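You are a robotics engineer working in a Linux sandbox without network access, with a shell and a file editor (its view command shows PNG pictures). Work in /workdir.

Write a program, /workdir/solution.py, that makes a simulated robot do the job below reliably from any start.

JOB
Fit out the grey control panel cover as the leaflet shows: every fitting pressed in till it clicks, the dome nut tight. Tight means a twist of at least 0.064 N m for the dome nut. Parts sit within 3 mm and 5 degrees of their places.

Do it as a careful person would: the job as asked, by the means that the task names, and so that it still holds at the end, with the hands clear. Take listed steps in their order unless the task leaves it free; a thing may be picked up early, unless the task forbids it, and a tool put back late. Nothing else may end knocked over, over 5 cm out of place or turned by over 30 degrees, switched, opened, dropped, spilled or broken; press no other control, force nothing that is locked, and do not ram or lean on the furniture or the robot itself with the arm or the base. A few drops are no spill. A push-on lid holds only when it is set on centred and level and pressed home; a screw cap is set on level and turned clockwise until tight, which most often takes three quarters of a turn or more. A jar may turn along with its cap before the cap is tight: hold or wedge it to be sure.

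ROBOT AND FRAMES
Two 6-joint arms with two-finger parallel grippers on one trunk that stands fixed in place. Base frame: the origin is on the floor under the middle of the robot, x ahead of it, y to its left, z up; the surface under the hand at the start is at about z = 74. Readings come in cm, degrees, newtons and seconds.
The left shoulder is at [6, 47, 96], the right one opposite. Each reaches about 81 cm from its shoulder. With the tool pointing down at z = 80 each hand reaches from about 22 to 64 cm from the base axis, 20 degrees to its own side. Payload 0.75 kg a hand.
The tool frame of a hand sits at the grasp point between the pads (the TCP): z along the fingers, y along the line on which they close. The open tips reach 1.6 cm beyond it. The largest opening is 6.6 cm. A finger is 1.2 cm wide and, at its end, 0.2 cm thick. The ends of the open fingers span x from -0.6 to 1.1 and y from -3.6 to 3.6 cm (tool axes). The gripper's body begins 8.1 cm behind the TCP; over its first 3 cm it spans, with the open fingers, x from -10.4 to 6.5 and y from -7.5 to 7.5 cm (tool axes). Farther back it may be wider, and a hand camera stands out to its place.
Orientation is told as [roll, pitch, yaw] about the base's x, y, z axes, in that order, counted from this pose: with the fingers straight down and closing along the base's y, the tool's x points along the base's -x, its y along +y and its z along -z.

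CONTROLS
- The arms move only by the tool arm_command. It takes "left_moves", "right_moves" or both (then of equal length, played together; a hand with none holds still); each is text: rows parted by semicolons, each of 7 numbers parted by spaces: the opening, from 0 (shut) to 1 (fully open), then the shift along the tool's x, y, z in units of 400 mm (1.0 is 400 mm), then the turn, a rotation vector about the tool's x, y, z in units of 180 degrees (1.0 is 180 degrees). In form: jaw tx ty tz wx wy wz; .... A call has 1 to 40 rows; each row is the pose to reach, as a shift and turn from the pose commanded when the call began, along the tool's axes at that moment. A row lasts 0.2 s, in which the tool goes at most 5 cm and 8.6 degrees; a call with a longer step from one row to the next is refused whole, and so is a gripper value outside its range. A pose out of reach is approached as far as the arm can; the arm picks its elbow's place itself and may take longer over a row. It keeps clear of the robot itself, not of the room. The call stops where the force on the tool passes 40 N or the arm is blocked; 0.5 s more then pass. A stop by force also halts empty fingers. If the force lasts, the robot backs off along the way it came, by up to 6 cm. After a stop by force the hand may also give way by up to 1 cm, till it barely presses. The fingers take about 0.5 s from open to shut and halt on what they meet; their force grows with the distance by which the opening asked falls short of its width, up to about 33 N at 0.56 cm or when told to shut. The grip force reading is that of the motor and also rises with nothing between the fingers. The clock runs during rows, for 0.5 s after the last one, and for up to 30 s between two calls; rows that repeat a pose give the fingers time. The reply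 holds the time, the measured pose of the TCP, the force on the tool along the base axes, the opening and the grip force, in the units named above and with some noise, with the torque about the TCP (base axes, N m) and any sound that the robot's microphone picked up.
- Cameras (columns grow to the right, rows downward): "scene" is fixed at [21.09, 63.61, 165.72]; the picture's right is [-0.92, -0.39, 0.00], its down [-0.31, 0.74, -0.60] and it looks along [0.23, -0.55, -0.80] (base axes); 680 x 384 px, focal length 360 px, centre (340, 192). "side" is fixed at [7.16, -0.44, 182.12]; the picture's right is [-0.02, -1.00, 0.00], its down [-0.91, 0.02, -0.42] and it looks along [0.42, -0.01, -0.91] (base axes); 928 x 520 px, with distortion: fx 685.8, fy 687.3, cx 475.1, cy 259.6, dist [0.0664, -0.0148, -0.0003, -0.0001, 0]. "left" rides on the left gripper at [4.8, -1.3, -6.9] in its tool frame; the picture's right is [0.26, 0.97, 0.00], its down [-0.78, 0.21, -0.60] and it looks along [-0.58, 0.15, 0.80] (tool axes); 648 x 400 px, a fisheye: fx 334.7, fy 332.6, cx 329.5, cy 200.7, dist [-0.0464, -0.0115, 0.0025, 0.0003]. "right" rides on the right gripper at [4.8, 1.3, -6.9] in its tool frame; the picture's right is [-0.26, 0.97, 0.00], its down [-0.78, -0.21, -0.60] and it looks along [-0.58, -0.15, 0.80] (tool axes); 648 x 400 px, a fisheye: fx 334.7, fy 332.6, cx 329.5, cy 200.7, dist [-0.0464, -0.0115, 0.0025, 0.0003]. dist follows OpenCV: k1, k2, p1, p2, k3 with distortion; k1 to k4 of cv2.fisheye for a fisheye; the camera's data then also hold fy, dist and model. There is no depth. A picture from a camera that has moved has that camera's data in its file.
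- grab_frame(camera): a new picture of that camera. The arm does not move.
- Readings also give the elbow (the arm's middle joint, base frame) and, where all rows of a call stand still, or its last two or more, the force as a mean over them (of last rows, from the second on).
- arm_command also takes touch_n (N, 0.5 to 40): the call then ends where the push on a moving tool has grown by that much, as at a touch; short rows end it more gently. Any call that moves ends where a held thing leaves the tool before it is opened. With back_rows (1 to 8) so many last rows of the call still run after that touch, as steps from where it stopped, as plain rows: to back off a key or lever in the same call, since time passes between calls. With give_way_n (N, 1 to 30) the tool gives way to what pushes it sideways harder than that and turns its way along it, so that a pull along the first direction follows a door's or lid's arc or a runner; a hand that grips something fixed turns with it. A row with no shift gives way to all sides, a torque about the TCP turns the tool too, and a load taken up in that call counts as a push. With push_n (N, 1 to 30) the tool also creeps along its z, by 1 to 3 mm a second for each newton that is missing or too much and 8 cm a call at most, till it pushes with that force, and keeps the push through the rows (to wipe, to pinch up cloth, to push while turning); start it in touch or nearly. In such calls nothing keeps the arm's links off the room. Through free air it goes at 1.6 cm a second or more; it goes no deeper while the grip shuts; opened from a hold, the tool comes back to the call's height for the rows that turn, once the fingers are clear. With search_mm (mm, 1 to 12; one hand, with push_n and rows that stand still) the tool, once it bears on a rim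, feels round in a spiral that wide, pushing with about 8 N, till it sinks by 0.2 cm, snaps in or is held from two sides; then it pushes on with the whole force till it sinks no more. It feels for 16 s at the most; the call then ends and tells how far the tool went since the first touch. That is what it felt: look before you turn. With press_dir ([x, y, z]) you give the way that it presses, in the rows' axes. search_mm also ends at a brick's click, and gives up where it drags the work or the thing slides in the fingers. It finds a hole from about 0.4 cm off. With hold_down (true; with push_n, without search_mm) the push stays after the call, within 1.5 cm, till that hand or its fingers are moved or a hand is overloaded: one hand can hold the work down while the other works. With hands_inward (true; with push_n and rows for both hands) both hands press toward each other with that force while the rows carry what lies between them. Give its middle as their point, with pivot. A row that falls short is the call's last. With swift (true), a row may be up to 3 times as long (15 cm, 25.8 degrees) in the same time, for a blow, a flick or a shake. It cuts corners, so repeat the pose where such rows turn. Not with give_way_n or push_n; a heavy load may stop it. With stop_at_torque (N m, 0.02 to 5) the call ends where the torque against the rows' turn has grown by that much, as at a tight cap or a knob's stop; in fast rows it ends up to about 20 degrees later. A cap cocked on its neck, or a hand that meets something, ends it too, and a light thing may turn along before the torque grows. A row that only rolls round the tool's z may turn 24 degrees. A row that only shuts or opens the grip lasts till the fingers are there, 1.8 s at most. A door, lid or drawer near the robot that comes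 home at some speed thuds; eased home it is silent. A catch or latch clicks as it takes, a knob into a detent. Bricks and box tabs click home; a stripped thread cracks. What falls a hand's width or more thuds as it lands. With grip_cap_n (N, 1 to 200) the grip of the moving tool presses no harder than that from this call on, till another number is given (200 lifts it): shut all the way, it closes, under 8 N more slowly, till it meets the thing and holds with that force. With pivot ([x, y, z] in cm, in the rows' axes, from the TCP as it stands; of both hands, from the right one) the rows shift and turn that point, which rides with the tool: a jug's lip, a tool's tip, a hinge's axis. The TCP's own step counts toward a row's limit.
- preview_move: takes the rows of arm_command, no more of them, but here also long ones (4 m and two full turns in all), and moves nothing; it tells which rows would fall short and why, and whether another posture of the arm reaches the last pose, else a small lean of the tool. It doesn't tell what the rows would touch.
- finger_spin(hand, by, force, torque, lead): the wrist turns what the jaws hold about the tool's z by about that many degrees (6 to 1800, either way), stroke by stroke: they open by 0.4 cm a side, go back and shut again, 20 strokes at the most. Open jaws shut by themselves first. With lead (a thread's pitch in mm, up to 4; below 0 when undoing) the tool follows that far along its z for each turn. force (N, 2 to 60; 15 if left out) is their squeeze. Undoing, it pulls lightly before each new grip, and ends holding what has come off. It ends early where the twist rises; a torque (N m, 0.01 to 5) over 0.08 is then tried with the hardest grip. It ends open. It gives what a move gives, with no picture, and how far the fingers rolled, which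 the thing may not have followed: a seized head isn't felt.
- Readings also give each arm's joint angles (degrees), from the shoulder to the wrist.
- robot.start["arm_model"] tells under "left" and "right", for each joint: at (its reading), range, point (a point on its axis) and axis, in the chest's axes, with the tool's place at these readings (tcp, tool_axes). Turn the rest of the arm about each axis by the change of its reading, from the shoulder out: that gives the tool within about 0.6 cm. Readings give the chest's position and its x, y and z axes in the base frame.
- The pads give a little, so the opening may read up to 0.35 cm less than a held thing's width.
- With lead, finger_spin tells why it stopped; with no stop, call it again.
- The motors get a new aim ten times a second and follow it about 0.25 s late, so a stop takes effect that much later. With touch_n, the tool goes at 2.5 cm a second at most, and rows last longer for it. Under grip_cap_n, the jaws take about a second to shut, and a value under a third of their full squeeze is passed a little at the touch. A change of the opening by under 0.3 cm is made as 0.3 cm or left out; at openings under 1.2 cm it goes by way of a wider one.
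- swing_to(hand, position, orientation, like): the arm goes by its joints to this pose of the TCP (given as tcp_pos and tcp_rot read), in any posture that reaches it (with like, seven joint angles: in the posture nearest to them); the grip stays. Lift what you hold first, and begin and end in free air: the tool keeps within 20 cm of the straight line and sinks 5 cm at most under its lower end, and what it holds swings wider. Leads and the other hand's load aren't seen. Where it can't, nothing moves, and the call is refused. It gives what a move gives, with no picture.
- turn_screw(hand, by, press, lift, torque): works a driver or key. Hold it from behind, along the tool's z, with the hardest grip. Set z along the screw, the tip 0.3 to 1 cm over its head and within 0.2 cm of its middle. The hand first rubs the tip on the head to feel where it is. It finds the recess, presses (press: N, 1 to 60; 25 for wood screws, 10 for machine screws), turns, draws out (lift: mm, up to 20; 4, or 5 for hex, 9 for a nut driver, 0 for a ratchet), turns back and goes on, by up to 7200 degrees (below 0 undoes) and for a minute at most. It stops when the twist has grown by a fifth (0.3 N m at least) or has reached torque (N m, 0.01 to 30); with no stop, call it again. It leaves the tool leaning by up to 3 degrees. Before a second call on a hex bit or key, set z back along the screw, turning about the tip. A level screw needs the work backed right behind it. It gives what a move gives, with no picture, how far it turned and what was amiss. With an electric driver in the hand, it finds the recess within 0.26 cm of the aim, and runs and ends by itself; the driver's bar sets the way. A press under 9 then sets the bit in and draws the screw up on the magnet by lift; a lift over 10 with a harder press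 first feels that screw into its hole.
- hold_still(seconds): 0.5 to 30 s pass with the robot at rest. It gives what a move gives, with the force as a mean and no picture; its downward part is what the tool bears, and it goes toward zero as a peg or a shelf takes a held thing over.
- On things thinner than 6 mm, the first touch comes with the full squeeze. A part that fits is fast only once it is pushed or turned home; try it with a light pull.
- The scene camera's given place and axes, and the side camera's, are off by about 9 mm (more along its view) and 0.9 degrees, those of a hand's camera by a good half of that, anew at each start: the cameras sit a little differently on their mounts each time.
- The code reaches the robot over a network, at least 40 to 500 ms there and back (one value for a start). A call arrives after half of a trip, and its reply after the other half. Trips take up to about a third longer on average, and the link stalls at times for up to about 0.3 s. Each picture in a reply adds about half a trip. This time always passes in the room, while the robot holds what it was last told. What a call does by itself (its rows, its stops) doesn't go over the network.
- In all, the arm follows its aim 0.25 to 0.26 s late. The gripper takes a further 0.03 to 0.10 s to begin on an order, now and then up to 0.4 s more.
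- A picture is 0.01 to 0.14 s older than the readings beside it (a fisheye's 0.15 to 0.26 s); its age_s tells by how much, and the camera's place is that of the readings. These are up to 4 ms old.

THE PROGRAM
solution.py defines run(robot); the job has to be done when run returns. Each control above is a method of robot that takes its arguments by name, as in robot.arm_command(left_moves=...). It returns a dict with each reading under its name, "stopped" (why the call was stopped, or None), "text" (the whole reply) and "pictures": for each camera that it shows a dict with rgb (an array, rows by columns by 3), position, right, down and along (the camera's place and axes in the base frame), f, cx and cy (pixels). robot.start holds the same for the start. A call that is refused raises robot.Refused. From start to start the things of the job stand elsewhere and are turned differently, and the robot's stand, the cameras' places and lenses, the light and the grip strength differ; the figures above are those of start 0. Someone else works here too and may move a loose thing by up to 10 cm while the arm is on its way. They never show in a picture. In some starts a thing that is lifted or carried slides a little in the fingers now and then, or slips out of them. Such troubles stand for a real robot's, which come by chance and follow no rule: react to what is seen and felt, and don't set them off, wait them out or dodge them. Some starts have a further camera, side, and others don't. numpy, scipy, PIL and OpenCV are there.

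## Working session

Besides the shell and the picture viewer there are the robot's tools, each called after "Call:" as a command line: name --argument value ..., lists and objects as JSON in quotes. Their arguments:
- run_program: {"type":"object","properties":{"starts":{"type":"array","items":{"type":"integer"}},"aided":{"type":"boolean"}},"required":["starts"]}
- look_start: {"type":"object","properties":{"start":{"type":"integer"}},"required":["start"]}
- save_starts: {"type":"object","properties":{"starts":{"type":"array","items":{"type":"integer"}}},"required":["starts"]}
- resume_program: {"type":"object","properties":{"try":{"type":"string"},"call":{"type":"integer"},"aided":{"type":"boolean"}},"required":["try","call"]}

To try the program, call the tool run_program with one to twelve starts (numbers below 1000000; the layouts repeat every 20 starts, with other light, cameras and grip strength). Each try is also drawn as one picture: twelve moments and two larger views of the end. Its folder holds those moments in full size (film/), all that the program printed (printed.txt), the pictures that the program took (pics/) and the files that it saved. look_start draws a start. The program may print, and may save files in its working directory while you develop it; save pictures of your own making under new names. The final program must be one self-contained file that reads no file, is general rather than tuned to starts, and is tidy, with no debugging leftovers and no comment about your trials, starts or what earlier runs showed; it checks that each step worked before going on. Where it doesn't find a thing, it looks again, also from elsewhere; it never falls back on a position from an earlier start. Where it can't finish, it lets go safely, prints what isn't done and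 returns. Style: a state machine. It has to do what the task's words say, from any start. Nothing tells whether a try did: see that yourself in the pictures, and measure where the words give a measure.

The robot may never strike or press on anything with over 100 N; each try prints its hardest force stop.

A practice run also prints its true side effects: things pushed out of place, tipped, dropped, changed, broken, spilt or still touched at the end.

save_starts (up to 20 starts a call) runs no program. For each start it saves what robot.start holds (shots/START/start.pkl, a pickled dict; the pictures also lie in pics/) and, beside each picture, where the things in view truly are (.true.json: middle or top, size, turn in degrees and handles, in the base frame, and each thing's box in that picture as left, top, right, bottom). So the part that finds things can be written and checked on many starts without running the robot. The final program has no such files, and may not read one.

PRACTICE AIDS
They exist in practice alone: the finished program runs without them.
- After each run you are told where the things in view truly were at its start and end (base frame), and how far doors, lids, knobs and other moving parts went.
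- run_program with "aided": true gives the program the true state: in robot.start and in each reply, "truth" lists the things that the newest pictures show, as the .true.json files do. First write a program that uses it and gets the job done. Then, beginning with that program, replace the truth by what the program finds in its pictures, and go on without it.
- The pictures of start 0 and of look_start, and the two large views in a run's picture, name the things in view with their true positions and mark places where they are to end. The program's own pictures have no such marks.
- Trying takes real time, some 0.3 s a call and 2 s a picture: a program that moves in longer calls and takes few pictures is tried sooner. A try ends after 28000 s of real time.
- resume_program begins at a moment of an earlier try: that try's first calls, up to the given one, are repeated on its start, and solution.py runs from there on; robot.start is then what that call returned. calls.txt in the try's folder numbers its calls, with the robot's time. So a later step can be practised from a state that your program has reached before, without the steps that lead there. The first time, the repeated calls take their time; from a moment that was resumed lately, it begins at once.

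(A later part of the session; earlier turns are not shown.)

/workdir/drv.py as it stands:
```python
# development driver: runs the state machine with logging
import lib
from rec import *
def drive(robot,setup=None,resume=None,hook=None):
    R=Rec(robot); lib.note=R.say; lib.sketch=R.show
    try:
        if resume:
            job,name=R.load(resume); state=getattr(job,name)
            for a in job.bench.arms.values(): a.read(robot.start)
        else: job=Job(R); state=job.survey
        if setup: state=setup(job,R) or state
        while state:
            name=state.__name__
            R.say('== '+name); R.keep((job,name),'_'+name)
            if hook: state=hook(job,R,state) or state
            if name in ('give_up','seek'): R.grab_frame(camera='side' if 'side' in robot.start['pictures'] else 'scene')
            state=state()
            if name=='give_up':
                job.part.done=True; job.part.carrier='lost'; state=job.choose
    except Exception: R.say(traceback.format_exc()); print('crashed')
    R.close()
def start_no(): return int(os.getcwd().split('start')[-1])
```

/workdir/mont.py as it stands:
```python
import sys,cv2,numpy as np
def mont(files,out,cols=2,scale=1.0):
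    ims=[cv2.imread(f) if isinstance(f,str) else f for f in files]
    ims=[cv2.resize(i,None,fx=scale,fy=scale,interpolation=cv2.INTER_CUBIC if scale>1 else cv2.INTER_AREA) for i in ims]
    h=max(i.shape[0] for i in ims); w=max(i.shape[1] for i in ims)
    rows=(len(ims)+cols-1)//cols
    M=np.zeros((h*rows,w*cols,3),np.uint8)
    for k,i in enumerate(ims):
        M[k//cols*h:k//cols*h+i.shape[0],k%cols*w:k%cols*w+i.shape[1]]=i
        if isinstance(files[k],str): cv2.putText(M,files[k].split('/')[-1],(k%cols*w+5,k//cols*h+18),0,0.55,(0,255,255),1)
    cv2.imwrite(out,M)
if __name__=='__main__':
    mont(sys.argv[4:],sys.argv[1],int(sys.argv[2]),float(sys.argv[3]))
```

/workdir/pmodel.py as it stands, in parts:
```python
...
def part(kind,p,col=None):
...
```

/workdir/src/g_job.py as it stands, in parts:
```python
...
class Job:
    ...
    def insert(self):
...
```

View /workdir/v/a.png

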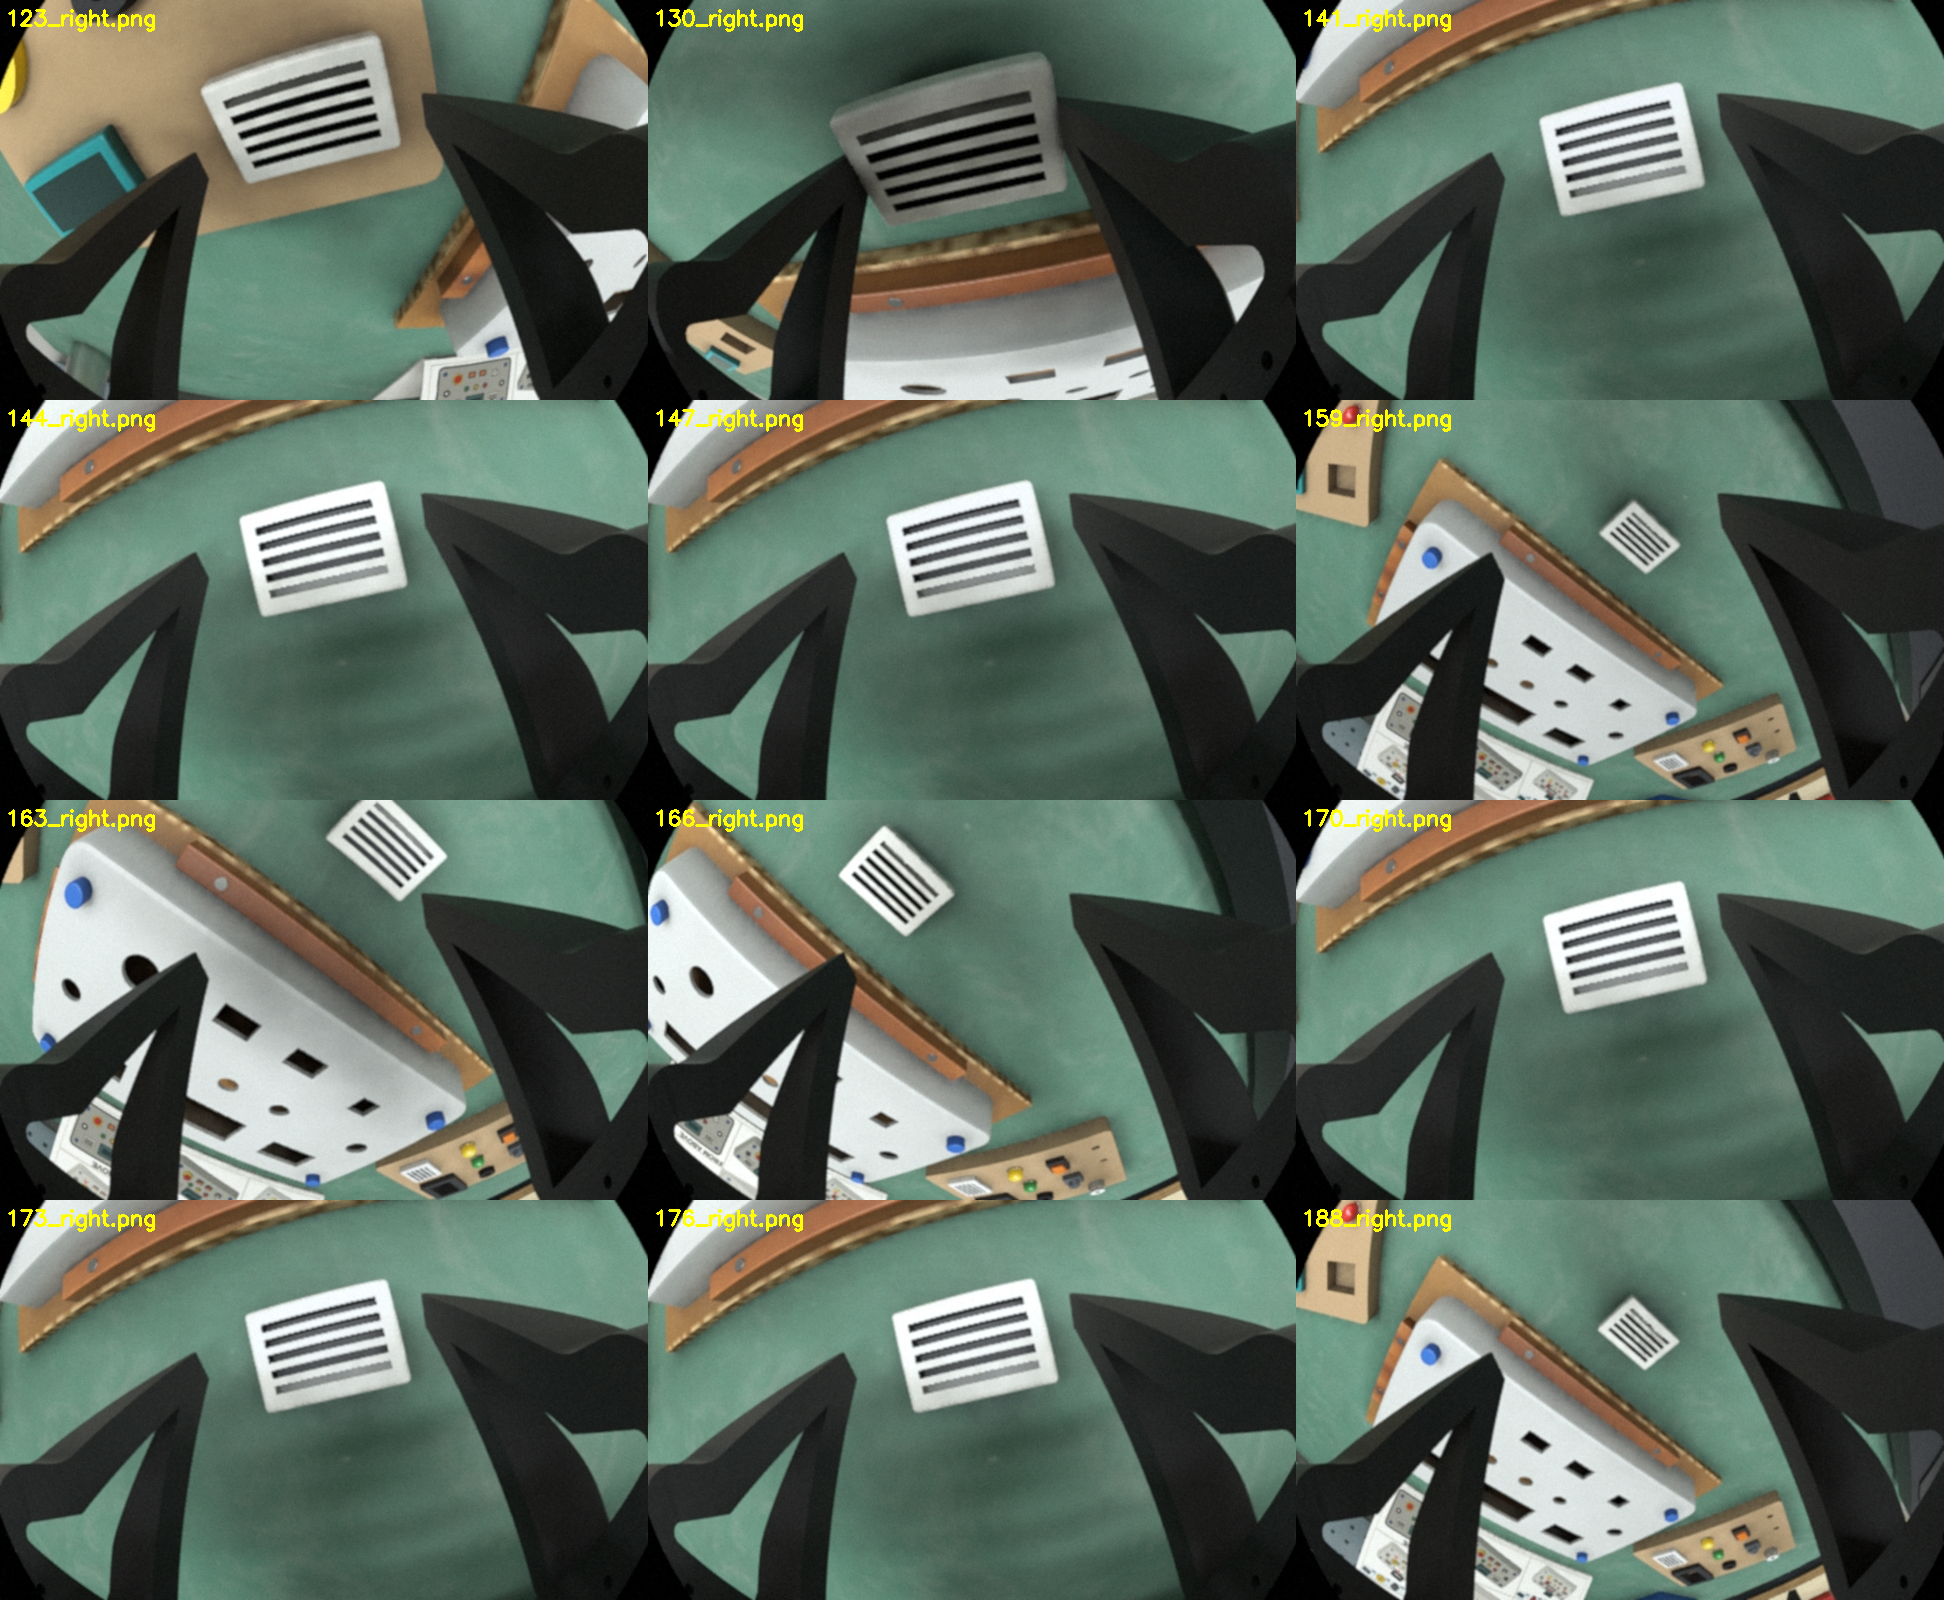

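```bash
cd /workdir && cat rec.py lg.sh; cat src/e_kit.py | sed -n 1,200p
```

```text
# development recorder
from lib import *
import os, traceback
class Rec:
    def __init__(s,robot,base=0):
        s._r=robot; s.start=robot.start; s.Refused=robot.Refused; s.n=base; s.f=open('dev.txt','a',buffering=1); s.t=robot.start['time_s']; s.w0=time.time(); s.hist=[]
    def say(s,*a): print('   ',*a,file=s.f)
    def __getattr__(s,name):
        if name.startswith('_'): raise AttributeError(name)
        def call(**kw):
            rep=getattr(s._r,name)(**kw); s.n+=1
            s.t=rep.get('time_s',s.t)
            opts={k:v for k,v in kw.items() if not k.endswith('_moves')}
            line='#%d t=%.1f w=%.0f %s %s'%(s.n,s.t,time.time()-s.w0,name,opts or '')
            hs=[k[:-6] for k in kw if k.endswith('_moves')]+([kw['hand']] if 'hand' in kw else [])
            for h in hs:
                line+=' %s rows %d p%s F%s w%.2f g%.0f'%(h[0],kw.get(h+'_moves','').count(';')+1,rep[h+'_tcp_pos'],rep.get(h+'_mean force',rep[h+'_ft_force']),rep[h+'_gripper_width'],rep[h+'_grasp_force'])
            if rep.get('stopped'): line+=' STOP '+str(rep['stopped'])
            if name!='grab_frame':
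                for l in rep['text'].split('\n'):
                    if l.strip() and not l.startswith(('left_','right_','time_s','chest','left joints','right joints')): line+='\n      >> '+l[:300]
            print(line,file=s.f)
            s.hist.append((s.n,name,kw,{k:v for k,v in rep.items() if k!='pictures'}))
            return rep
        return call
    def show(s,view,tag): 
        os.makedirs('ov',exist_ok=True)
        if hasattr(view.drawing,'pixels'): cv2.imwrite('ov/%03d_%s.jpg'%(s.n,tag),overlay(view.drawing,1.5),[1,88])
    def keep(s,obj,tag=''):
        os.makedirs('st',exist_ok=True)
        class P(pickle.Pickler):
            def persistent_id(self,o): return 'robot' if o is s else None
        with open('st/%03d%s.pkl'%(s.n,tag),'wb') as f: P(f).dump(obj)
    def load(s,path):
        class U(pickle.Unpickler):
            def persistent_load(self,i): return s
        s.n=int(os.path.basename(path)[:-4].split('_')[0])
        return U(open(path,'rb')).load()
    def close(s): pickle.dump(s.hist,open('hist.pkl','wb'))
#!/bin/bash
# compact log: lg.sh run [from-call]
sed -e 's/np.float64//g; s/arm_command//; s/grab_frame.*/pic/; s/  */ /g; s/\([0-9]\.[0-9][0-9]\)[0-9]\{4,\}/\1/g; s/\[ /[/g; s/ w=[0-9]*//' runs/$1/dev.txt | grep -v -e 'stops so far' -e '>> stopped' | awk -v from=${2:-0} -v to=${3:-99999} '/^#/{n=substr($1,2)+0} n>=from && n<=to' | cut -c1-${W:-200}
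# ---------------------------------------------------------------- fittings

# Half sizes where the fingers take a fitting (one for a round one), its height, the length of its peg,
# and how far from its middle two fingertips can press on it.
Size = namedtuple("Size", "half height peg rim")
SIZES = {
    "rivet": Size((0.8,), 1.0, 1.3, 0.1), "grommet": Size((1.35,), 1.0, 0.9, 0.95),
    "collar": Size((2.2,), 0.9, 0.8, 1.55), "red lamp": Size((0.95,), 1.6, 1.2, 0.35),
    "yellow lamp": Size((0.95,), 1.6, 1.2, 0.35), "green lamp": Size((0.95,), 1.6, 1.2, 0.35),
    "stop button": Size((1.6,), 1.8, 1.3, 0.5), "key": Size((1.2, 1.6), 1.3, 1.35, 0.3),
    "gland": Size((1.3, 1.3), 1.9, 1.2, 0.55), "grille": Size((2.0, 2.8), 1.0, 1.0, 0.9),
    "bezel": Size((2.8, 4.5), 1.0, 1.0, 2.2), "window": Size((2.1, 3.75), 0.7, 1.35, 0.9),
    "nut": Size((1.25, 1.25), 1.8, 0.0, 0.0),
}
STANDS_ON = {"nut": "gland", "stop button": "collar", "window": "bezel"}
SEAT_HEIGHT = {"nut": 1.45, "stop button": 0.9, "window": 1.0}       # the nut's is at the start of its thread
TABLE, BOARD_TOP, COVER_TOP = 74.0, 76.2, 79.25
TRUNK_EDGE = (18.0, 81.0)                    # x and z of the upper edge of the robot's front
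OPEN_HAND = hand_points(5.6)
RELAY = (34.5, 2.0)                          # a free spot on the table that both hands reach
RIGHTING = (31.0, 3.0)                       # one where a hand can also lean far over
NUT_PERIOD = 45                              # the fingers sit square on the nut every so many degrees


class Fitting:
    def __init__(self, step, kind, board, pocket, hole):
        self.step, self.kind, self.size, self.looks = step, kind, SIZES[kind], LOOKS[kind]
        self.home = board, shift(*pocket)
        self.carrier, self.pose = self.home                  # what it is on, and where on that
        self.seat = shift(*hole, SEAT_HEIGHT.get(kind, 0.0))
        self.whole = (peg(kind, self.size.peg) if self.size.peg else []) + self.looks
        self.corners = np.vstack([patch.shapes[0] for patch in self.whole])
        self.core = np.array([0, 0, 0.6 * self.size.height])     # the middle of its head
        self.entry = self.size.peg or 0.4                    # how far above its seat it meets its counterpart
        self.round, self.small = len(self.size.half) == 1, max(self.size.half) < 2
        self.play = 0.01 if self.round else 4.0              # doubt about its turn when it is loose
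        self.done = self.strayed = False
        self.setbacks = self.pushes = 0
        self.sightings = []                                  # where it was taken to be each time it had strayed

    def resting(self, rotation):
        """Its pose on a floor at height zero when it is turned so."""
        return frame(rotation, (0, 0, -(self.corners @ rotation[2]).min()))

    def rests(self):
        """The ways in which it comes to rest: upright and, if it is small, on its side or on its head."""
        sides = {"key": [turn(1, 74), turn(1, 70) @ turn(2, 90)]}.get(self.kind, [turn(1, 92)])
        others = sides + [turn(1, 180)] if self.small else []
        return [self.resting(rotation) for rotation in [np.eye(3)] + others]

    def attitudes(self, yaw):
        """Rotations that cover the ways in which it may have landed. A large one stays near level and near a yaw."""
        spins = {"key": range(0, 180, 30), "gland": range(0, 90, 30)}.get(self.kind, [yaw])
        for tilt in range(0, 181, 30) if self.small else (0, 15, 30):
            count = max(6, round(12 * math.sin(math.radians(tilt)))) if tilt % 180 else 1
            for way, spin in itertools.product(np.arange(count) * 360 / count, spins):
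                yield turn(2, way) @ turn(1, tilt) @ turn(2, spin - way)


def upright(pose):
    return tilt_of(pose) < 50


def lying(pose):
    return 50 <= tilt_of(pose) < 130


# The hand's heading and lean in the fitting's frame, where its tips are, how wide the thing is there, a cost.
Grasp = namedtuple("Grasp", "heading lean tip width cost")
SQUARE = ((0, 1), (90, 0), (180, 1), (270, 0))           # headings square to a fitting, and the axis that they span


def grasps(part):
    """The ways to take an upright fitting. A round one may be turned at will."""
    half = part.size.half
    for lean in range(-35, 41, 5):
        height = 0.2 + 0.5 * abs(math.sin(math.radians(lean))) + (0.35 if part.kind == "stop button" else 0.0)
        if part.kind == "collar":
            for heading in range(0, 360, 10):
                yield Grasp(heading, lean, (0, 0, height), 2 * half[0], 0.0)
        elif part.round:
            yield Grasp(0, lean, (0, 0, height), 2 * half[0], 0.0)
        elif part.kind == "nut":
            for heading in np.arange(NUT_PERIOD / 2, 360, NUT_PERIOD) if lean == 0 else ():
                yield Grasp(heading, 0, turn(2, heading) @ (FINGERTIP[0], 0, 0.3), 2 * half[1], 0.0)
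        elif part.kind == "bezel":
            for (heading, ahead), end in itertools.product(((0, 1), (180, -1)), (1, -1)):
                yield Grasp(heading, lean, (ahead * lean / 75, end * 3.835, height), 1.29, 0.0)
        elif part.kind == "window":
            for heading, along in itertools.product((90, 270), (0, 1.3, -1.3, 2.4, -2.4)):
                yield Grasp(heading, lean, (0, along, height), 2 * half[0], along ** 2 / 3)
        else:
            for heading, across in SQUARE:
                yield Grasp(heading, lean, (0, 0, height), 2 * half[across], 0.3 * half[across])


def side_grasps(part):
    """The ways to take a fitting that has fallen over."""
    half, middle = (part.size.half * 2)[:2], np.array([0, 0, 1.0 if part.kind in STANDS_ON else 0.55])
    for (heading, across), lean in itertools.product(SQUARE, range(48, 313, 4)):
        for depth, cost in ((0.25, 0.0), (0.0, 4.0)):
            tip = middle - depth * (turn(2, heading) @ turn(1, -lean))[:, 2]
            yield Grasp(heading, lean, tip, 2 * half[across], cost)


def hand_on(pose, grasp):
    return pose @ leaning(grasp.heading, grasp.lean, grasp.tip)


def strain(side, pose):
    """How awkward a tool pose is for an arm; infinite beyond its reach."""
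    q, reach = backward(side, pose), stretch(side, pose)
    from_trunk = (apply(pose, OPEN_HAND)[:, ::2] - TRUNK_EDGE).max(1).min()
    if reach > 59.6 or from_trunk < 0.4 or q[4] < 12 or abs(q[5]) > 163 or abs(q[3]) > 110:
        return math.inf
    outward, lever, _ = turn(2, -q[0]) @ pose[:3, 2] * HAND
    lean = math.degrees(math.acos(-pose[2, 2]))
    return ((max(reach - 55, 0) / 2) ** 2 + (max(25 - q[4], 0) / 8) ** 2 + (lever / 5) ** 2 + (lean / 20) ** 2
            + (min(outward, 0) / 3) ** 2 + max(4 - from_trunk, 0) ** 2)


def turns(part, pose):
    """The turns about its own axis with which a fitting may be given a pose."""
    if lying(pose):
        period = {"gland": 90, "key": 180}.get(part.kind, 360)
    else:
        periods = {"gland": 90 if part.strayed else 360, "nut": 10, "collar": 360}
        period = periods.get(part.kind, 10 if part.round else 360)
    return [level(0, 0, 0, yaw) for yaw in range(0, 360, period)]


Plan = namedtuple("Plan", "cost side grasp source target")


def plan_move(part, sides, source, target, free):
    """The easiest arm and grasp to take a fitting from one pose to another. `free` tells whether
    the hand has room. `source` and `target` of the plan are the turns to give those poses."""
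    def holds(side, grasp, pose, choices):
        hands = [hand_on(pose @ choice, grasp) for choice in choices]
        return [(cost + (10 * hand[2, 1]) ** 2 / 3, backward(side, hand)[5], choice)
                for hand, choice in zip(hands, choices)
                if hand[2, 2] < -0.5 and (cost := strain(side, hand)) < 30 and free(pose, hand, grasp.width)]

    best = Plan(math.inf, None, None, None, None)
    for side, grasp in itertools.product(sides, grasps(part) if upright(source) else side_grasps(part)):
        starts = holds(side, grasp, source, turns(part, source) if part.round else [np.eye(4)])
        ends = holds(side, grasp, target, turns(part, target)) if starts else []
        squint = (min(grasp.lean + 15, 0) / 7) ** 2          # the camera looks on too flatly
        for first, second in itertools.product(starts, ends):
            cost = grasp.cost + squint + first[0] + second[0] + (abs(first[1] - second[1]) + abs(first[1])) / 200
            if cost < best.cost:
                best = Plan(cost, side, grasp, first[2], second[2])
    return best


def plan_route(part, sides, source, seat, free):
    """The first move on a fitting's easiest way to its seat, and where on the table that move
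    ends (None: at the seat). It stops there to change hands, or to be stood up step by step."""
    plan, relay = Plan(math.inf, None, None, None, None), None
    standing, *fallen = (shift(z=TABLE) @ rest for rest in part.rests())
    if upright(source):
        plan = plan_move(part, sides, source, seat, free)
        near = plan.cost <= 9 or plan.side is not None and math.dist(source[:2, 3], RELAY) <= 3
        places = [] if near else [(*RELAY, 0, yaw) for yaw in range(-60, 61, 15)]
    else:
        places = [(RIGHTING[0], RIGHTING[1] + aside, 0, yaw) for aside in (0, -8, 8) for yaw in (0, 90, -90, 180)]
    for stop in (level(*place) @ standing for place in places if place[3] == 0 or not part.round):
        first = plan_move(part, sides, source, stop, free)
        if first.side is not None:
            total = 4 + 0.4 * first.cost + plan_move(part, sides, stop, seat, free).cost
            total += max(abs(yaw_of(stop)) - 30, 0) / 5 * upright(source)
            if total < plan.cost:
                plan, relay = first._replace(cost=total), stop
    if plan.side is None and not upright(source):
        stops = [level(*RIGHTING, 0, yaw) @ rest for rest in fallen[:-1] for yaw in (90, -90)]
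        plan, relay = min(((plan_move(part, sides, source, stop, free), stop) for stop in stops),
                          key=lambda route: route[0].cost)
    return plan, relay


def plan_push(part, sides, seat):
    """The easiest arm and grasp to press on a fitting with both fingertips."""
    best = Plan(math.inf, None, None, np.eye(4), np.eye(4))
    for side, heading, lean in itertools.product(sides, range(0, 360, 10), range(-35, 36, 5)):
        width = 2 * part.size.rim / (max(abs(math.sin(math.radians(heading))), 0.1) if part.kind == "bezel" else 1)
        low_corner = turn(2, heading)[:, 0] * 0.5 * math.copysign(min(abs(lean) / 10, 1), lean)
        grasp = Grasp(heading, lean, low_corner + (0, 0, part.size.height + 0.5 * abs(math.sin(math.radians(lean)))),
                      max(width - 0.2, 0.0), 0.0)
        hand = hand_on(seat, grasp)
        cost = strain(side, hand) + (max(stretch(side, hand) - 53, 0) / 2) ** 2 + abs(backward(side, hand)[5]) / 60
        if width < 6.0 and cost < best.cost:
            best = best._replace(cost=cost, side=side, grasp=grasp)
    return best
```

```bash
cd /workdir && cat src/a_geom.py | sed -n 55,120p; grep -n "out of reach\|stopped" runs/037_start218/log.txt 2>/dev/null | head; ls runs/037_start218 runs/031_start158 | head -30
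```

```text
def wrap(angle, period=360.0):
    return (angle + period / 2) % period - period / 2


def leaning(heading, lean, tip):
    """Tool pose with the fingers' ends at `tip`. The camera's side of the hand
    faces `heading`, and the fingers slant that way by `lean`."""
    axes = turn(2, heading) @ turn(1, -lean) @ DOWN @ turn(2, 180)
    return frame(axes, np.asarray(tip, float) - axes @ FINGERTIP)


def between(a, b, fraction):
    """The pose that lies part of the way from a to b."""
    axes = a[:3, :3] @ from_twist(to_twist(inverse(a) @ b) * fraction)[:3, :3]
    return frame(axes, a[:3, 3] + (b[:3, 3] - a[:3, 3]) * fraction)


def crossing(lines):
    """The point nearest to lines that are each given by two points."""
    across = [np.eye(3) - np.outer(b - a, b - a) / ((b - a) @ (b - a)) for a, b in lines]
    return np.linalg.solve(sum(across), sum(m @ a for m, (a, _) in zip(across, lines)))


# The joints, from the shoulder out: waist, upper arm, elbow, forearm roll, wrist pitch, wrist roll.
UPPER_ARM, FOREARM, HAND = 30.594, 30.0, 19.974
SHOULDER = {"left": np.array([6.0, 47.0, 96.0]), "right": np.array([6.0, -47.0, 96.0])}
WRIST_TO_TOOL = np.array([[0.0, 0, 1], [0, 1, 0], [-1, 0, 0]])


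def forward(side, q):
    upper = turn(2, q[0]) @ turn(1, q[1])
    fore = upper @ turn(1, q[2])
    hand = fore @ turn(0, q[3]) @ turn(1, q[4]) @ turn(0, q[5])
    return frame(hand @ WRIST_TO_TOOL,
                 SHOULDER[side] + UPPER_ARM * upper[:, 0] + FOREARM * fore[:, 0] + HAND * hand[:, 0])


def stretch(side, pose):
    """Distance from the shoulder to the wrist."""
    return np.linalg.norm(pose[:3, 3] - HAND * pose[:3, 2] - SHOULDER[side])


def backward(side, pose):
    """Joint angles for a tool pose, with the elbow up and the wrist bent down."""
    wrist = pose[:3, 3] - HAND * pose[:3, 2] - SHOULDER[side]
    distance = np.linalg.norm(wrist)
    bend = math.acos(np.clip((distance ** 2 - UPPER_ARM ** 2 - FOREARM ** 2) / (2 * UPPER_ARM * FOREARM), -1, 0.995))
    rise = math.asin(wrist[2] / distance) + math.atan2(FOREARM * math.sin(bend), UPPER_ARM + FOREARM * math.cos(bend))
    arm = np.degrees([math.atan2(wrist[1], wrist[0]), -rise, bend])
    m = (turn(2, arm[0]) @ turn(1, arm[1] + arm[2])).T @ pose[:3, :3] @ WRIST_TO_TOOL.T
    return np.r_[arm, np.degrees([math.atan2(m[1, 0], -m[2, 0]), math.acos(np.clip(m[0, 0], -1, 1)),
                                  math.atan2(m[0, 1], m[0, 2])])]


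def tip_jacobian(side, q):
    """Shift of the fingers' ends for a degree of each joint (3 x 6)."""
    tips = [apply(forward(side, q + step), FINGERTIP) for step in np.vstack([np.zeros(6), 0.01 * np.eye(6)])]
    return (np.array(tips[1:]) - tips[0]).T / 0.01
runs/031_start158:
calls.txt
film
film.png
pics
printed.txt
solution.py

runs/037_start218:
calls.txt
dev.txt
film
film.png
hist.pkl
ov
pics
printed.txt
solution.py
st
```

```bash
cd /workdir && cat > solution.py <<'E'
import sys; sys.path.insert(0,'/workdir')
from drv import *
def hook(job,R,state):
    if state.__name__=='choose' and all(p.done for p in job.bench.parts if p.kind=='grille'): return lambda:None
    if state.__name__=='seek' and job.part.setbacks>=1: return lambda:None
def run(robot): drive(robot,hook=hook)
E
cat lib.py | head -30
```

```text
import os; os.environ["OMP_NUM_THREADS"]="1"
import itertools, math, numpy as np, cv2, glob, pickle, json, time, sys
from collections import namedtuple
from scipy.spatial.transform import Rotation
np.set_printoptions(precision=2,suppress=True,linewidth=200)
for _f in sorted(glob.glob('/workdir/src/[a-z]_*.py')): exec(compile(open(_f).read(),_f,'exec'))
from mont import mont
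def overlay(dr,scale=1.5):
    im=cv2.resize(dr.picture.data['rgb'][:,:,::-1],None,fx=scale,fy=scale,interpolation=cv2.INTER_CUBIC).copy()
    m=getattr(dr,'matched',np.ones(len(dr.pixels),bool))
    for p,ok in zip(dr.pixels,m): cv2.circle(im,tuple(np.round(((p+.5)*scale-.5)*8).astype(int)),8,(0,255,0) if ok else (0,0,255),-1,cv2.LINE_AA,3)
    return im
cv2.setNumThreads(1)
import types
View.drawing=types.SimpleNamespace(score=-1)
CAND=[]
```

Call:
run_program --starts '[258]'

```text
start 258: the program ran to its end; ended at 359 s after 198 calls; force stops 0; side effects: none; picture: runs/046_start258/film.png
truly, at the start (base frame, cm): stop collar middle [46.8, -38.9, 76.2], turned -64.0 degrees; display bezel middle [59.0, 44.5, 76.2], turned -103.0 degrees; vent grille middle [56.6, 34.3, 76.2], turned -103.0 degrees; vent grille middle [48.7, -24.4, 76.2], turned -64.0 degrees; lamp lens middle [41.7, -26.2, 76.4], turned -64.0 degrees; lamp lens middle [49.4, 34.4, 76.4], turned -103.0 degrees; lamp lens middle [50.7, 39.8, 76.4], turned -103.0 degrees; push key middle [44.5, 36.6, 76.2], turned -103.0 degrees; push key middle [37.4, -29.4, 76.2], turned -64.0 degrees; rubber grommet middle [52.3, 46.6, 76.2], turned -103.0 degrees; rubber grommet middle [44.4, -31.5, 76.2], turned -64.0 degrees; cable gland middle [45.6, 43.0, 76.5], turned -103.0 degrees; push rivet middle [39.5, 37.3, 76.0], turned -103.0 degrees; push rivet middle [40.5, 42.2, 76.0], turned -103.0 degrees; push rivet middle [32.7, -31.1, 76.0], turned -64.0 degrees; push rivet middle [34.9, -35.6, 76.0], turned -64.0 degrees
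truly, at the end (base frame, cm): stop collar middle [46.8, -38.8, 76.2], turned -64.0 degrees; display bezel middle [59.0, 44.5, 76.2], turned -103.0 degrees; vent grille middle [58.7, 14.5, 79.2], turned -90.0 degrees; vent grille middle [58.6, -4.5, 79.2], turned -89.0 degrees; lamp lens middle [41.7, -26.1, 76.4], turned -64.0 degrees; lamp lens middle [49.4, 34.4, 76.4], turned -103.0 degrees; lamp lens middle [50.7, 39.8, 76.4], turned -103.0 degrees; push key middle [44.5, 36.6, 76.2], turned -103.0 degrees; push key middle [37.3, -29.3, 76.2], turned -64.0 degrees; rubber grommet middle [52.3, 46.6, 76.2], turned -103.0 degrees; rubber grommet middle [53.2, -8.5, 79.3], turned -50.0 degrees; cable gland middle [45.6, 43.0, 76.5], turned -103.0 degrees; push rivet middle [61.1, 19.8, 79.1], turned -91.0 degrees; push rivet middle [45.5, 19.8, 79.1], turned -130.0 degrees; push rivet middle [61.0, -9.8, 79.1], turned -88.0 degrees; push rivet middle [45.4, -9.8, 79.1], turned -40.0 degrees
The grille isn't where it was; looking for it.
```

```bash
cd /workdir && cp bak/final_045.py solution.py && W=330 ./lg.sh 046_start258 92 160
```

```text
#92 t=170.5 r rows 2 p[45.53, -9.16, 80.77] F[-0.02, 0.41, -1.65] w2.40 g0
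#93 t=172.1 r rows 5 p[45.46, -9.19, 84.09] F[-0.1, -0.6, -6.8] w2.40 g0
 RESULT rivet True 1 ['snap']
 == choose
 PLAN grille right 28.0 Grasp(heading=180, lean=-5, tip=(0, 0, 0.24), width=5.6, cost=0.84) relay 1.4
 == approach
#94 t=176.7 r rows 16 p[48.8, -23.95, 80.09] F[2.6, 1.29, 4.18] w6.60 g0
#95 t=177.4 r rows 1 p[48.78, -23.95, 80.07] F[2.09, 1.16, 4.36] w6.60 g0
#96 t=177.4 pic
 right 0.89 surprise 1.4
 part 0.85 off [0.04 -0.04 -0. -0.38 -0. -0.13]
 miss [0.01 -0.02 0.05 0.5 -0.03 -0.32]
#97 t=179.0 r rows 4 p[48.66, -23.77, 78.06] F[2.6, 1.6, 4.1] w6.60 g0
 down [-0.09 0.11 0.03]
 == grasp
#98 t=180.2 {'grip_cap_n': 200} r rows 2 p[48.66, -23.8, 78.02] F[1.18, 0.35, 5.62] w5.48 g33
 opening 5.48 for 5.6
 slip [-0.04 -0.11 -0.01 0.14 -0.05 0.12]
 == carry
#99 t=186.8 r rows 30 p[34.08, 2.79, 77.91] F[1.7, 3.33, 3.41] w5.48 g33
 == stand
#100 t=187.6 r rows 1 p[34.07, 2.77, 77.88] F[1.83, 3.56, 3.61] w5.48 g33
#101 t=187.6 pic
 held 0.97 [-0.07 -0.02 0.06 0.02 -0.47 0.11]
#102 t=188.7 r rows 2 p[34.08, 2.92, 77.23] F[-8.5, -14.6, 2.5] w5.48 g33
#103 t=190.7 r rows 7 p[34.18, 3.07, 76.6] F[-6.3, -12.1, 3.1] w5.48 g33
 stood [0.14 0.16 -0.09 0.3 -0.27 0.01]
#104 t=191.7 r rows 2 p[34.18, 3.07, 76.6] F[0.4, 0.2, -0.9] w5.48 g33
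#105 t=192.9 r rows 2 p[34.16, 3.08, 76.6] F[0.24, 1.01, -1.37] w6.56 g0
#106 t=194.4 r rows 5 p[34.22, 3.28, 79.78] F[5.3, 9.8, -5.9] w6.56 g0
 == choose
 PLAN grille right 23.4 Grasp(heading=0, lean=30, tip=(0, 0, 0.44), width=5.6, cost=0.84) 1.4
 == approach
#107 t=203.1 r rows 40 p[33.07, 3.34, 86.87] F[5.2, 18.1, -4.0] w6.56 g0
#108 t=205.6 r rows 12 p[32.71, 3.46, 80.23] F[0.5, 4.3, 3.8] w6.56 g0
 >> right hand out of reach, approached as far as the arm can: row 10 (row 10: the arm would meet the robot's body; short by 1.3 cm and 0.0 degrees)
#109 t=206.4 r rows 1 p[32.7, 3.44, 80.21] F[0.98, 3.31, 3.74] w6.56 g0
#110 t=206.4 pic
 part 0.60 off [-0.16 -0.08 -0.02 -0.01 0.01 -0.04]
 miss [0.23 -0.08 1.36 -0.29 0.13 -0.1 ]
#111 t=207.5 r rows 4 p[32.71, 3.41, 80.17] F[1.3, 1.8, 3.9] w6.56 g0
 >> right hand out of reach, approached as far as the arm can: row 1 (row 1: the arm would meet the robot's body; short by 0.5 cm and 0.0 degrees)
#112 t=208.3 r rows 1 p[32.7, 3.4, 80.15] F[0.7, 2.33, 3.59] w6.56 g0
#113 t=208.3 pic
 part 0.59 off [-0.14 -0.11 -0.02 -0.01 0.01 -0.09]
 miss [0.21 -0.1 1.3 -0.37 0.13 -0.11]
#114 t=209.3 r rows 4 p[32.7, 3.38, 80.12] F[0.8, 0.7, 3.6] w6.56 g0
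 >> right hand out of reach, approached as far as the arm can: row 1 (row 1: the arm would meet the robot's body; short by 0.5 cm and 0.0 degrees)
#115 t=210.0 r rows 1 p[32.69, 3.37, 80.1] F[0.41, 1.37, 3.3] w6.56 g0
#116 t=210.0 pic
 part 0.58 off [-0.13 -0.13 -0.02 -0. 0.01 -0.05]
 miss [0.19 -0.11 1.25 -0.46 0.12 -0.1 ]
#117 t=211.0 r rows 4 p[32.68, 3.36, 80.07] F[0.5, 1.1, 3.3] w6.56 g0
 >> right hand out of reach, approached as far as the arm can: row 1 (row 1: the arm would meet the robot's body; short by 0.5 cm and 0.0 degrees)
#118 t=211.8 r rows 5 p[32.67, 3.35, 80.06] F[0.4, 1.2, 3.0] w6.56 g0
 >> right hand out of reach, approached as far as the arm can: row 1 (row 1: the arm would meet the robot's body; short by 0.8 cm and 0.0 degrees)
#119 t=212.6 r rows 5 p[32.65, 3.36, 80.05] F[0.4, 0.6, 3.0] w6.56 g0
 >> right hand out of reach, approached as far as the arm can: row 1 (row 1: the arm would meet the robot's body; short by 0.8 cm and 0.0 degrees)
#120 t=213.3 r rows 5 p[32.64, 3.35, 80.03] F[-0.8, 0.2, 2.8] w6.56 g0
 >> right hand out of reach, approached as far as the arm can: row 1 (row 1: the arm would meet the robot's body; short by 0.8 cm and 0.0 degrees)
 down [0.14 -0.14 3.18]
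 == grasp
#121 t=214.9 {'grip_cap_n': 200} r rows 2 p[32.58, 3.36, 79.85] F[0.86, 2.91, 2.1] w0.00 g26
 opening 0.0 for 5.6
#122 t=215.9 r rows 2 p[32.51, 3.33, 79.78] F[1.3, 3.7, -1.2] w0.00 g26
#123 t=217.1 r rows 2 p[32.52, 3.36, 79.8] F[0.72, 3.23, -0.9] w1.40 g0
#124 t=218.4 r rows 4 p[32.51, 3.41, 82.92] F[1.6, 0.1, -6.5] w1.40 g0
 == seek
#125 t=218.4 pic
 RESULT seek grille table [34.64 2.16 75. ]
#126 t=225.5 r rows 32 p[30.55, -3.84, 93.41] F[1.53, 3.29, 3.97] w6.60 g0
#127 t=226.3 r rows 1 p[30.55, -3.85, 93.38] F[0.76, 1.93, 4.71] w6.60 g0
#128 t=226.3 pic
 spot [34.44 2.13 75. ] 0 0.60 0.79 1.09
#129 t=233.0 r rows 12 p[37.9, 1.25, 86.67] F[1.52, 2.31, 4.26] w6.60 g0
#130 t=233.8 r rows 1 p[37.9, 1.24, 86.65] F[1.95, 3.6, 4.16] w6.60 g0
#131 t=233.8 pic
 spot [34.51 2.15 75. ] 0 0.55 0.80 1.07
#132 t=236.8 r rows 9 p[30.87, 5.23, 86.45] F[3.32, 6.58, 3.57] w6.60 g0
#133 t=237.6 r rows 1 p[30.86, 5.22, 86.43] F[3.08, 6.27, 3.95] w6.60 g0
#134 t=237.6 pic
 spot [34.52 2.2 75. ] 0 0.61 0.77 1.07
 attitudes 3:0.80(-0.1) 3:0.80(-0.1) 1:0.79(-0.1) 2:0.79(-0.1)
 RESULT stray [34.52 2.17 75.14] tilt 3 score 0.80 moved [0. -0.03 0.15]
 == choose
 PLAN grille right 20.9 Grasp(heading=90, lean=40, tip=(0, 0, 0.52), width=4.0, cost=0.6) 1.4
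 == approach
#135 t=251.1 r rows 40 p[33.47, 1.2, 78.09] F[-2.1, -3.61, 4.06] w5.40 g0
#136 t=251.8 r rows 1 p[33.48, 1.21, 78.09] F[-3.63, -4.95, 4.17] w5.40 g0
#137 t=251.8 pic
 part 0.66 off [0.09 -0.11 -0.03 0.01 -0.08 1.27]
 miss [-0.09 0.04 0.05 0.18 0.11 -1.31]
#138 t=253.5 r rows 4 p[33.72, 1.43, 76.34] F[-6.6, -8.4, 5.3] w5.40 g0
#139 t=254.4 r rows 2 p[33.51, 1.14, 76.03] F[2.8, 2.3, 0.9] w5.40 g0
 down [-0.05 0.01 0.02]
 == grasp
#140 t=256.1 {'grip_cap_n': 200} r rows 2 p[33.5, 1.11, 76.0] F[0.17, 0.21, 2.57] w3.88 g33
 opening 3.88 for 4.0
 slip [0.02 0.06 0. -0.07 0.05 -0.3 ]
 == carry
#141 t=261.7 r rows 25 p[58.05, -6.28, 82.22] F[2.51, 1.37, 3.51] w3.88 g32
 == aim
#142 t=262.5 r rows 1 p[58.05, -6.29, 82.19] F[1.92, 0.93, 3.61] w3.88 g33
#143 t=262.5 pic
 held 0.84 [-0.16 0.01 0.2 0.07 -0.19 -0.09]
 cover 0.90 surprise 1.0
 vs survey [-0. -0.06 0.09 -0.04 0.04 -0.03] change [0.03 0.08 -0.36]
#144 t=264.3 r rows 4 p[58.34, -5.37, 82.06] F[-15.6, -8.3, 3.1] w3.88 g33
 == insert
#145 t=267.7 r rows 14 p[58.3, -5.45, 80.33] F[-6.3, -3.3, 7.2] w3.88 g33
 peck [0. 0.] landed [0.1 -0.12 0.24 -0.82 -0.56 -0.16] depth 0.76 Fz 7
 == press
#146 t=269.1 r rows 4 p[58.4, -5.38, 80.37] F[-6.0, -3.9, 3.3] w3.88 g33
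 home [0.19 -0.03 0.32 0. -0.27 -0.1 ] [-6. -3.9 3.3]
#147 t=270.5 r rows 4 p[58.41, -5.4, 80.27] F[-10.7, -3.0, 18.4] w3.88 g33
 >> heard: snap
 force 12 [58.9 -5.17 80.16] [-10.7 -3. 18.4]
#148 t=271.6 r rows 3 p[58.41, -5.38, 80.13] F[5.7, 2.9, 3.7] w3.88 g32
 == release
#149 t=272.6 r rows 2 p[58.41, -5.38, 80.14] F[15.0, 8.1, -0.3] w3.88 g33
#150 t=273.8 r rows 2 p[58.48, -5.53, 80.02] F[12.66, 6.67, -1.24] w4.88 g0
#151 t=275.1 r rows 4 p[58.56, -5.49, 82.89] F[1.1, 0.3, -6.5] w4.88 g0
 RESULT grille True 1 ['snap']
 == choose
 PLAN grommet right 1.4 Grasp(heading=0, lean=-15, tip=(0, 0, 0.32), width=2.7, cost=0.0) 1.4
 == approach
#152 t=283.5 r rows 38 p[44.02, -30.85, 80.45] F[1.96, 1.13, 4.46] w4.08 g0
#153 t=284.3 r rows 1 p[44.0, -30.86, 80.43] F[2.43, 1.25, 4.2] w4.08 g0
#154 t=284.3 pic
 right 0.94 surprise 1.8
 part 0.88 off [-0. -0.04 0.04 -0.48 0.1 -0.19]
 miss [-0.03 0.2 0.16 1.06 -0.06 -0.07]
#155 t=285.9 r rows 4 p[43.97, -30.85, 78.27] F[2.5, 0.6, 4.4] w4.08 g0
 down [-0.02 0.12 -0.02]
 == grasp
#156 t=287.9 {'grip_cap_n': 6} r rows 2 p[43.92, -30.82, 78.17] F[1.53, 0.29, 3.56] w2.32 g6
 opening 2.32 for 2.7
 slip [-0.03 -0.15 -0.12 0.13 0.17 0.06]
 == carry
#157 t=293.9 r rows 26 p[52.99, -8.02, 83.24] F[2.35, 1.85, 3.79] w2.56 g9
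 == aim
#158 t=294.7 r rows 1 p[53.05, -8.12, 83.11] F[-0.84, -1.26, 2.37] w2.64 g8
#159 t=294.7 pic
 held 0.97 [-0.05 -0. -0.02 -0.01 0.38 -0. ]
 cover 0.94 surprise 2.0
 vs survey [0.02 -0.03 0.11 -0.12 -0.47 -0.25] change [0.03 0.07 -0.09]
#160 t=296.1 r rows 3 p[52.97, -8.03, 82.57] F[17.2, 14.9, -4.3] w2.64 g8
 == insert
```

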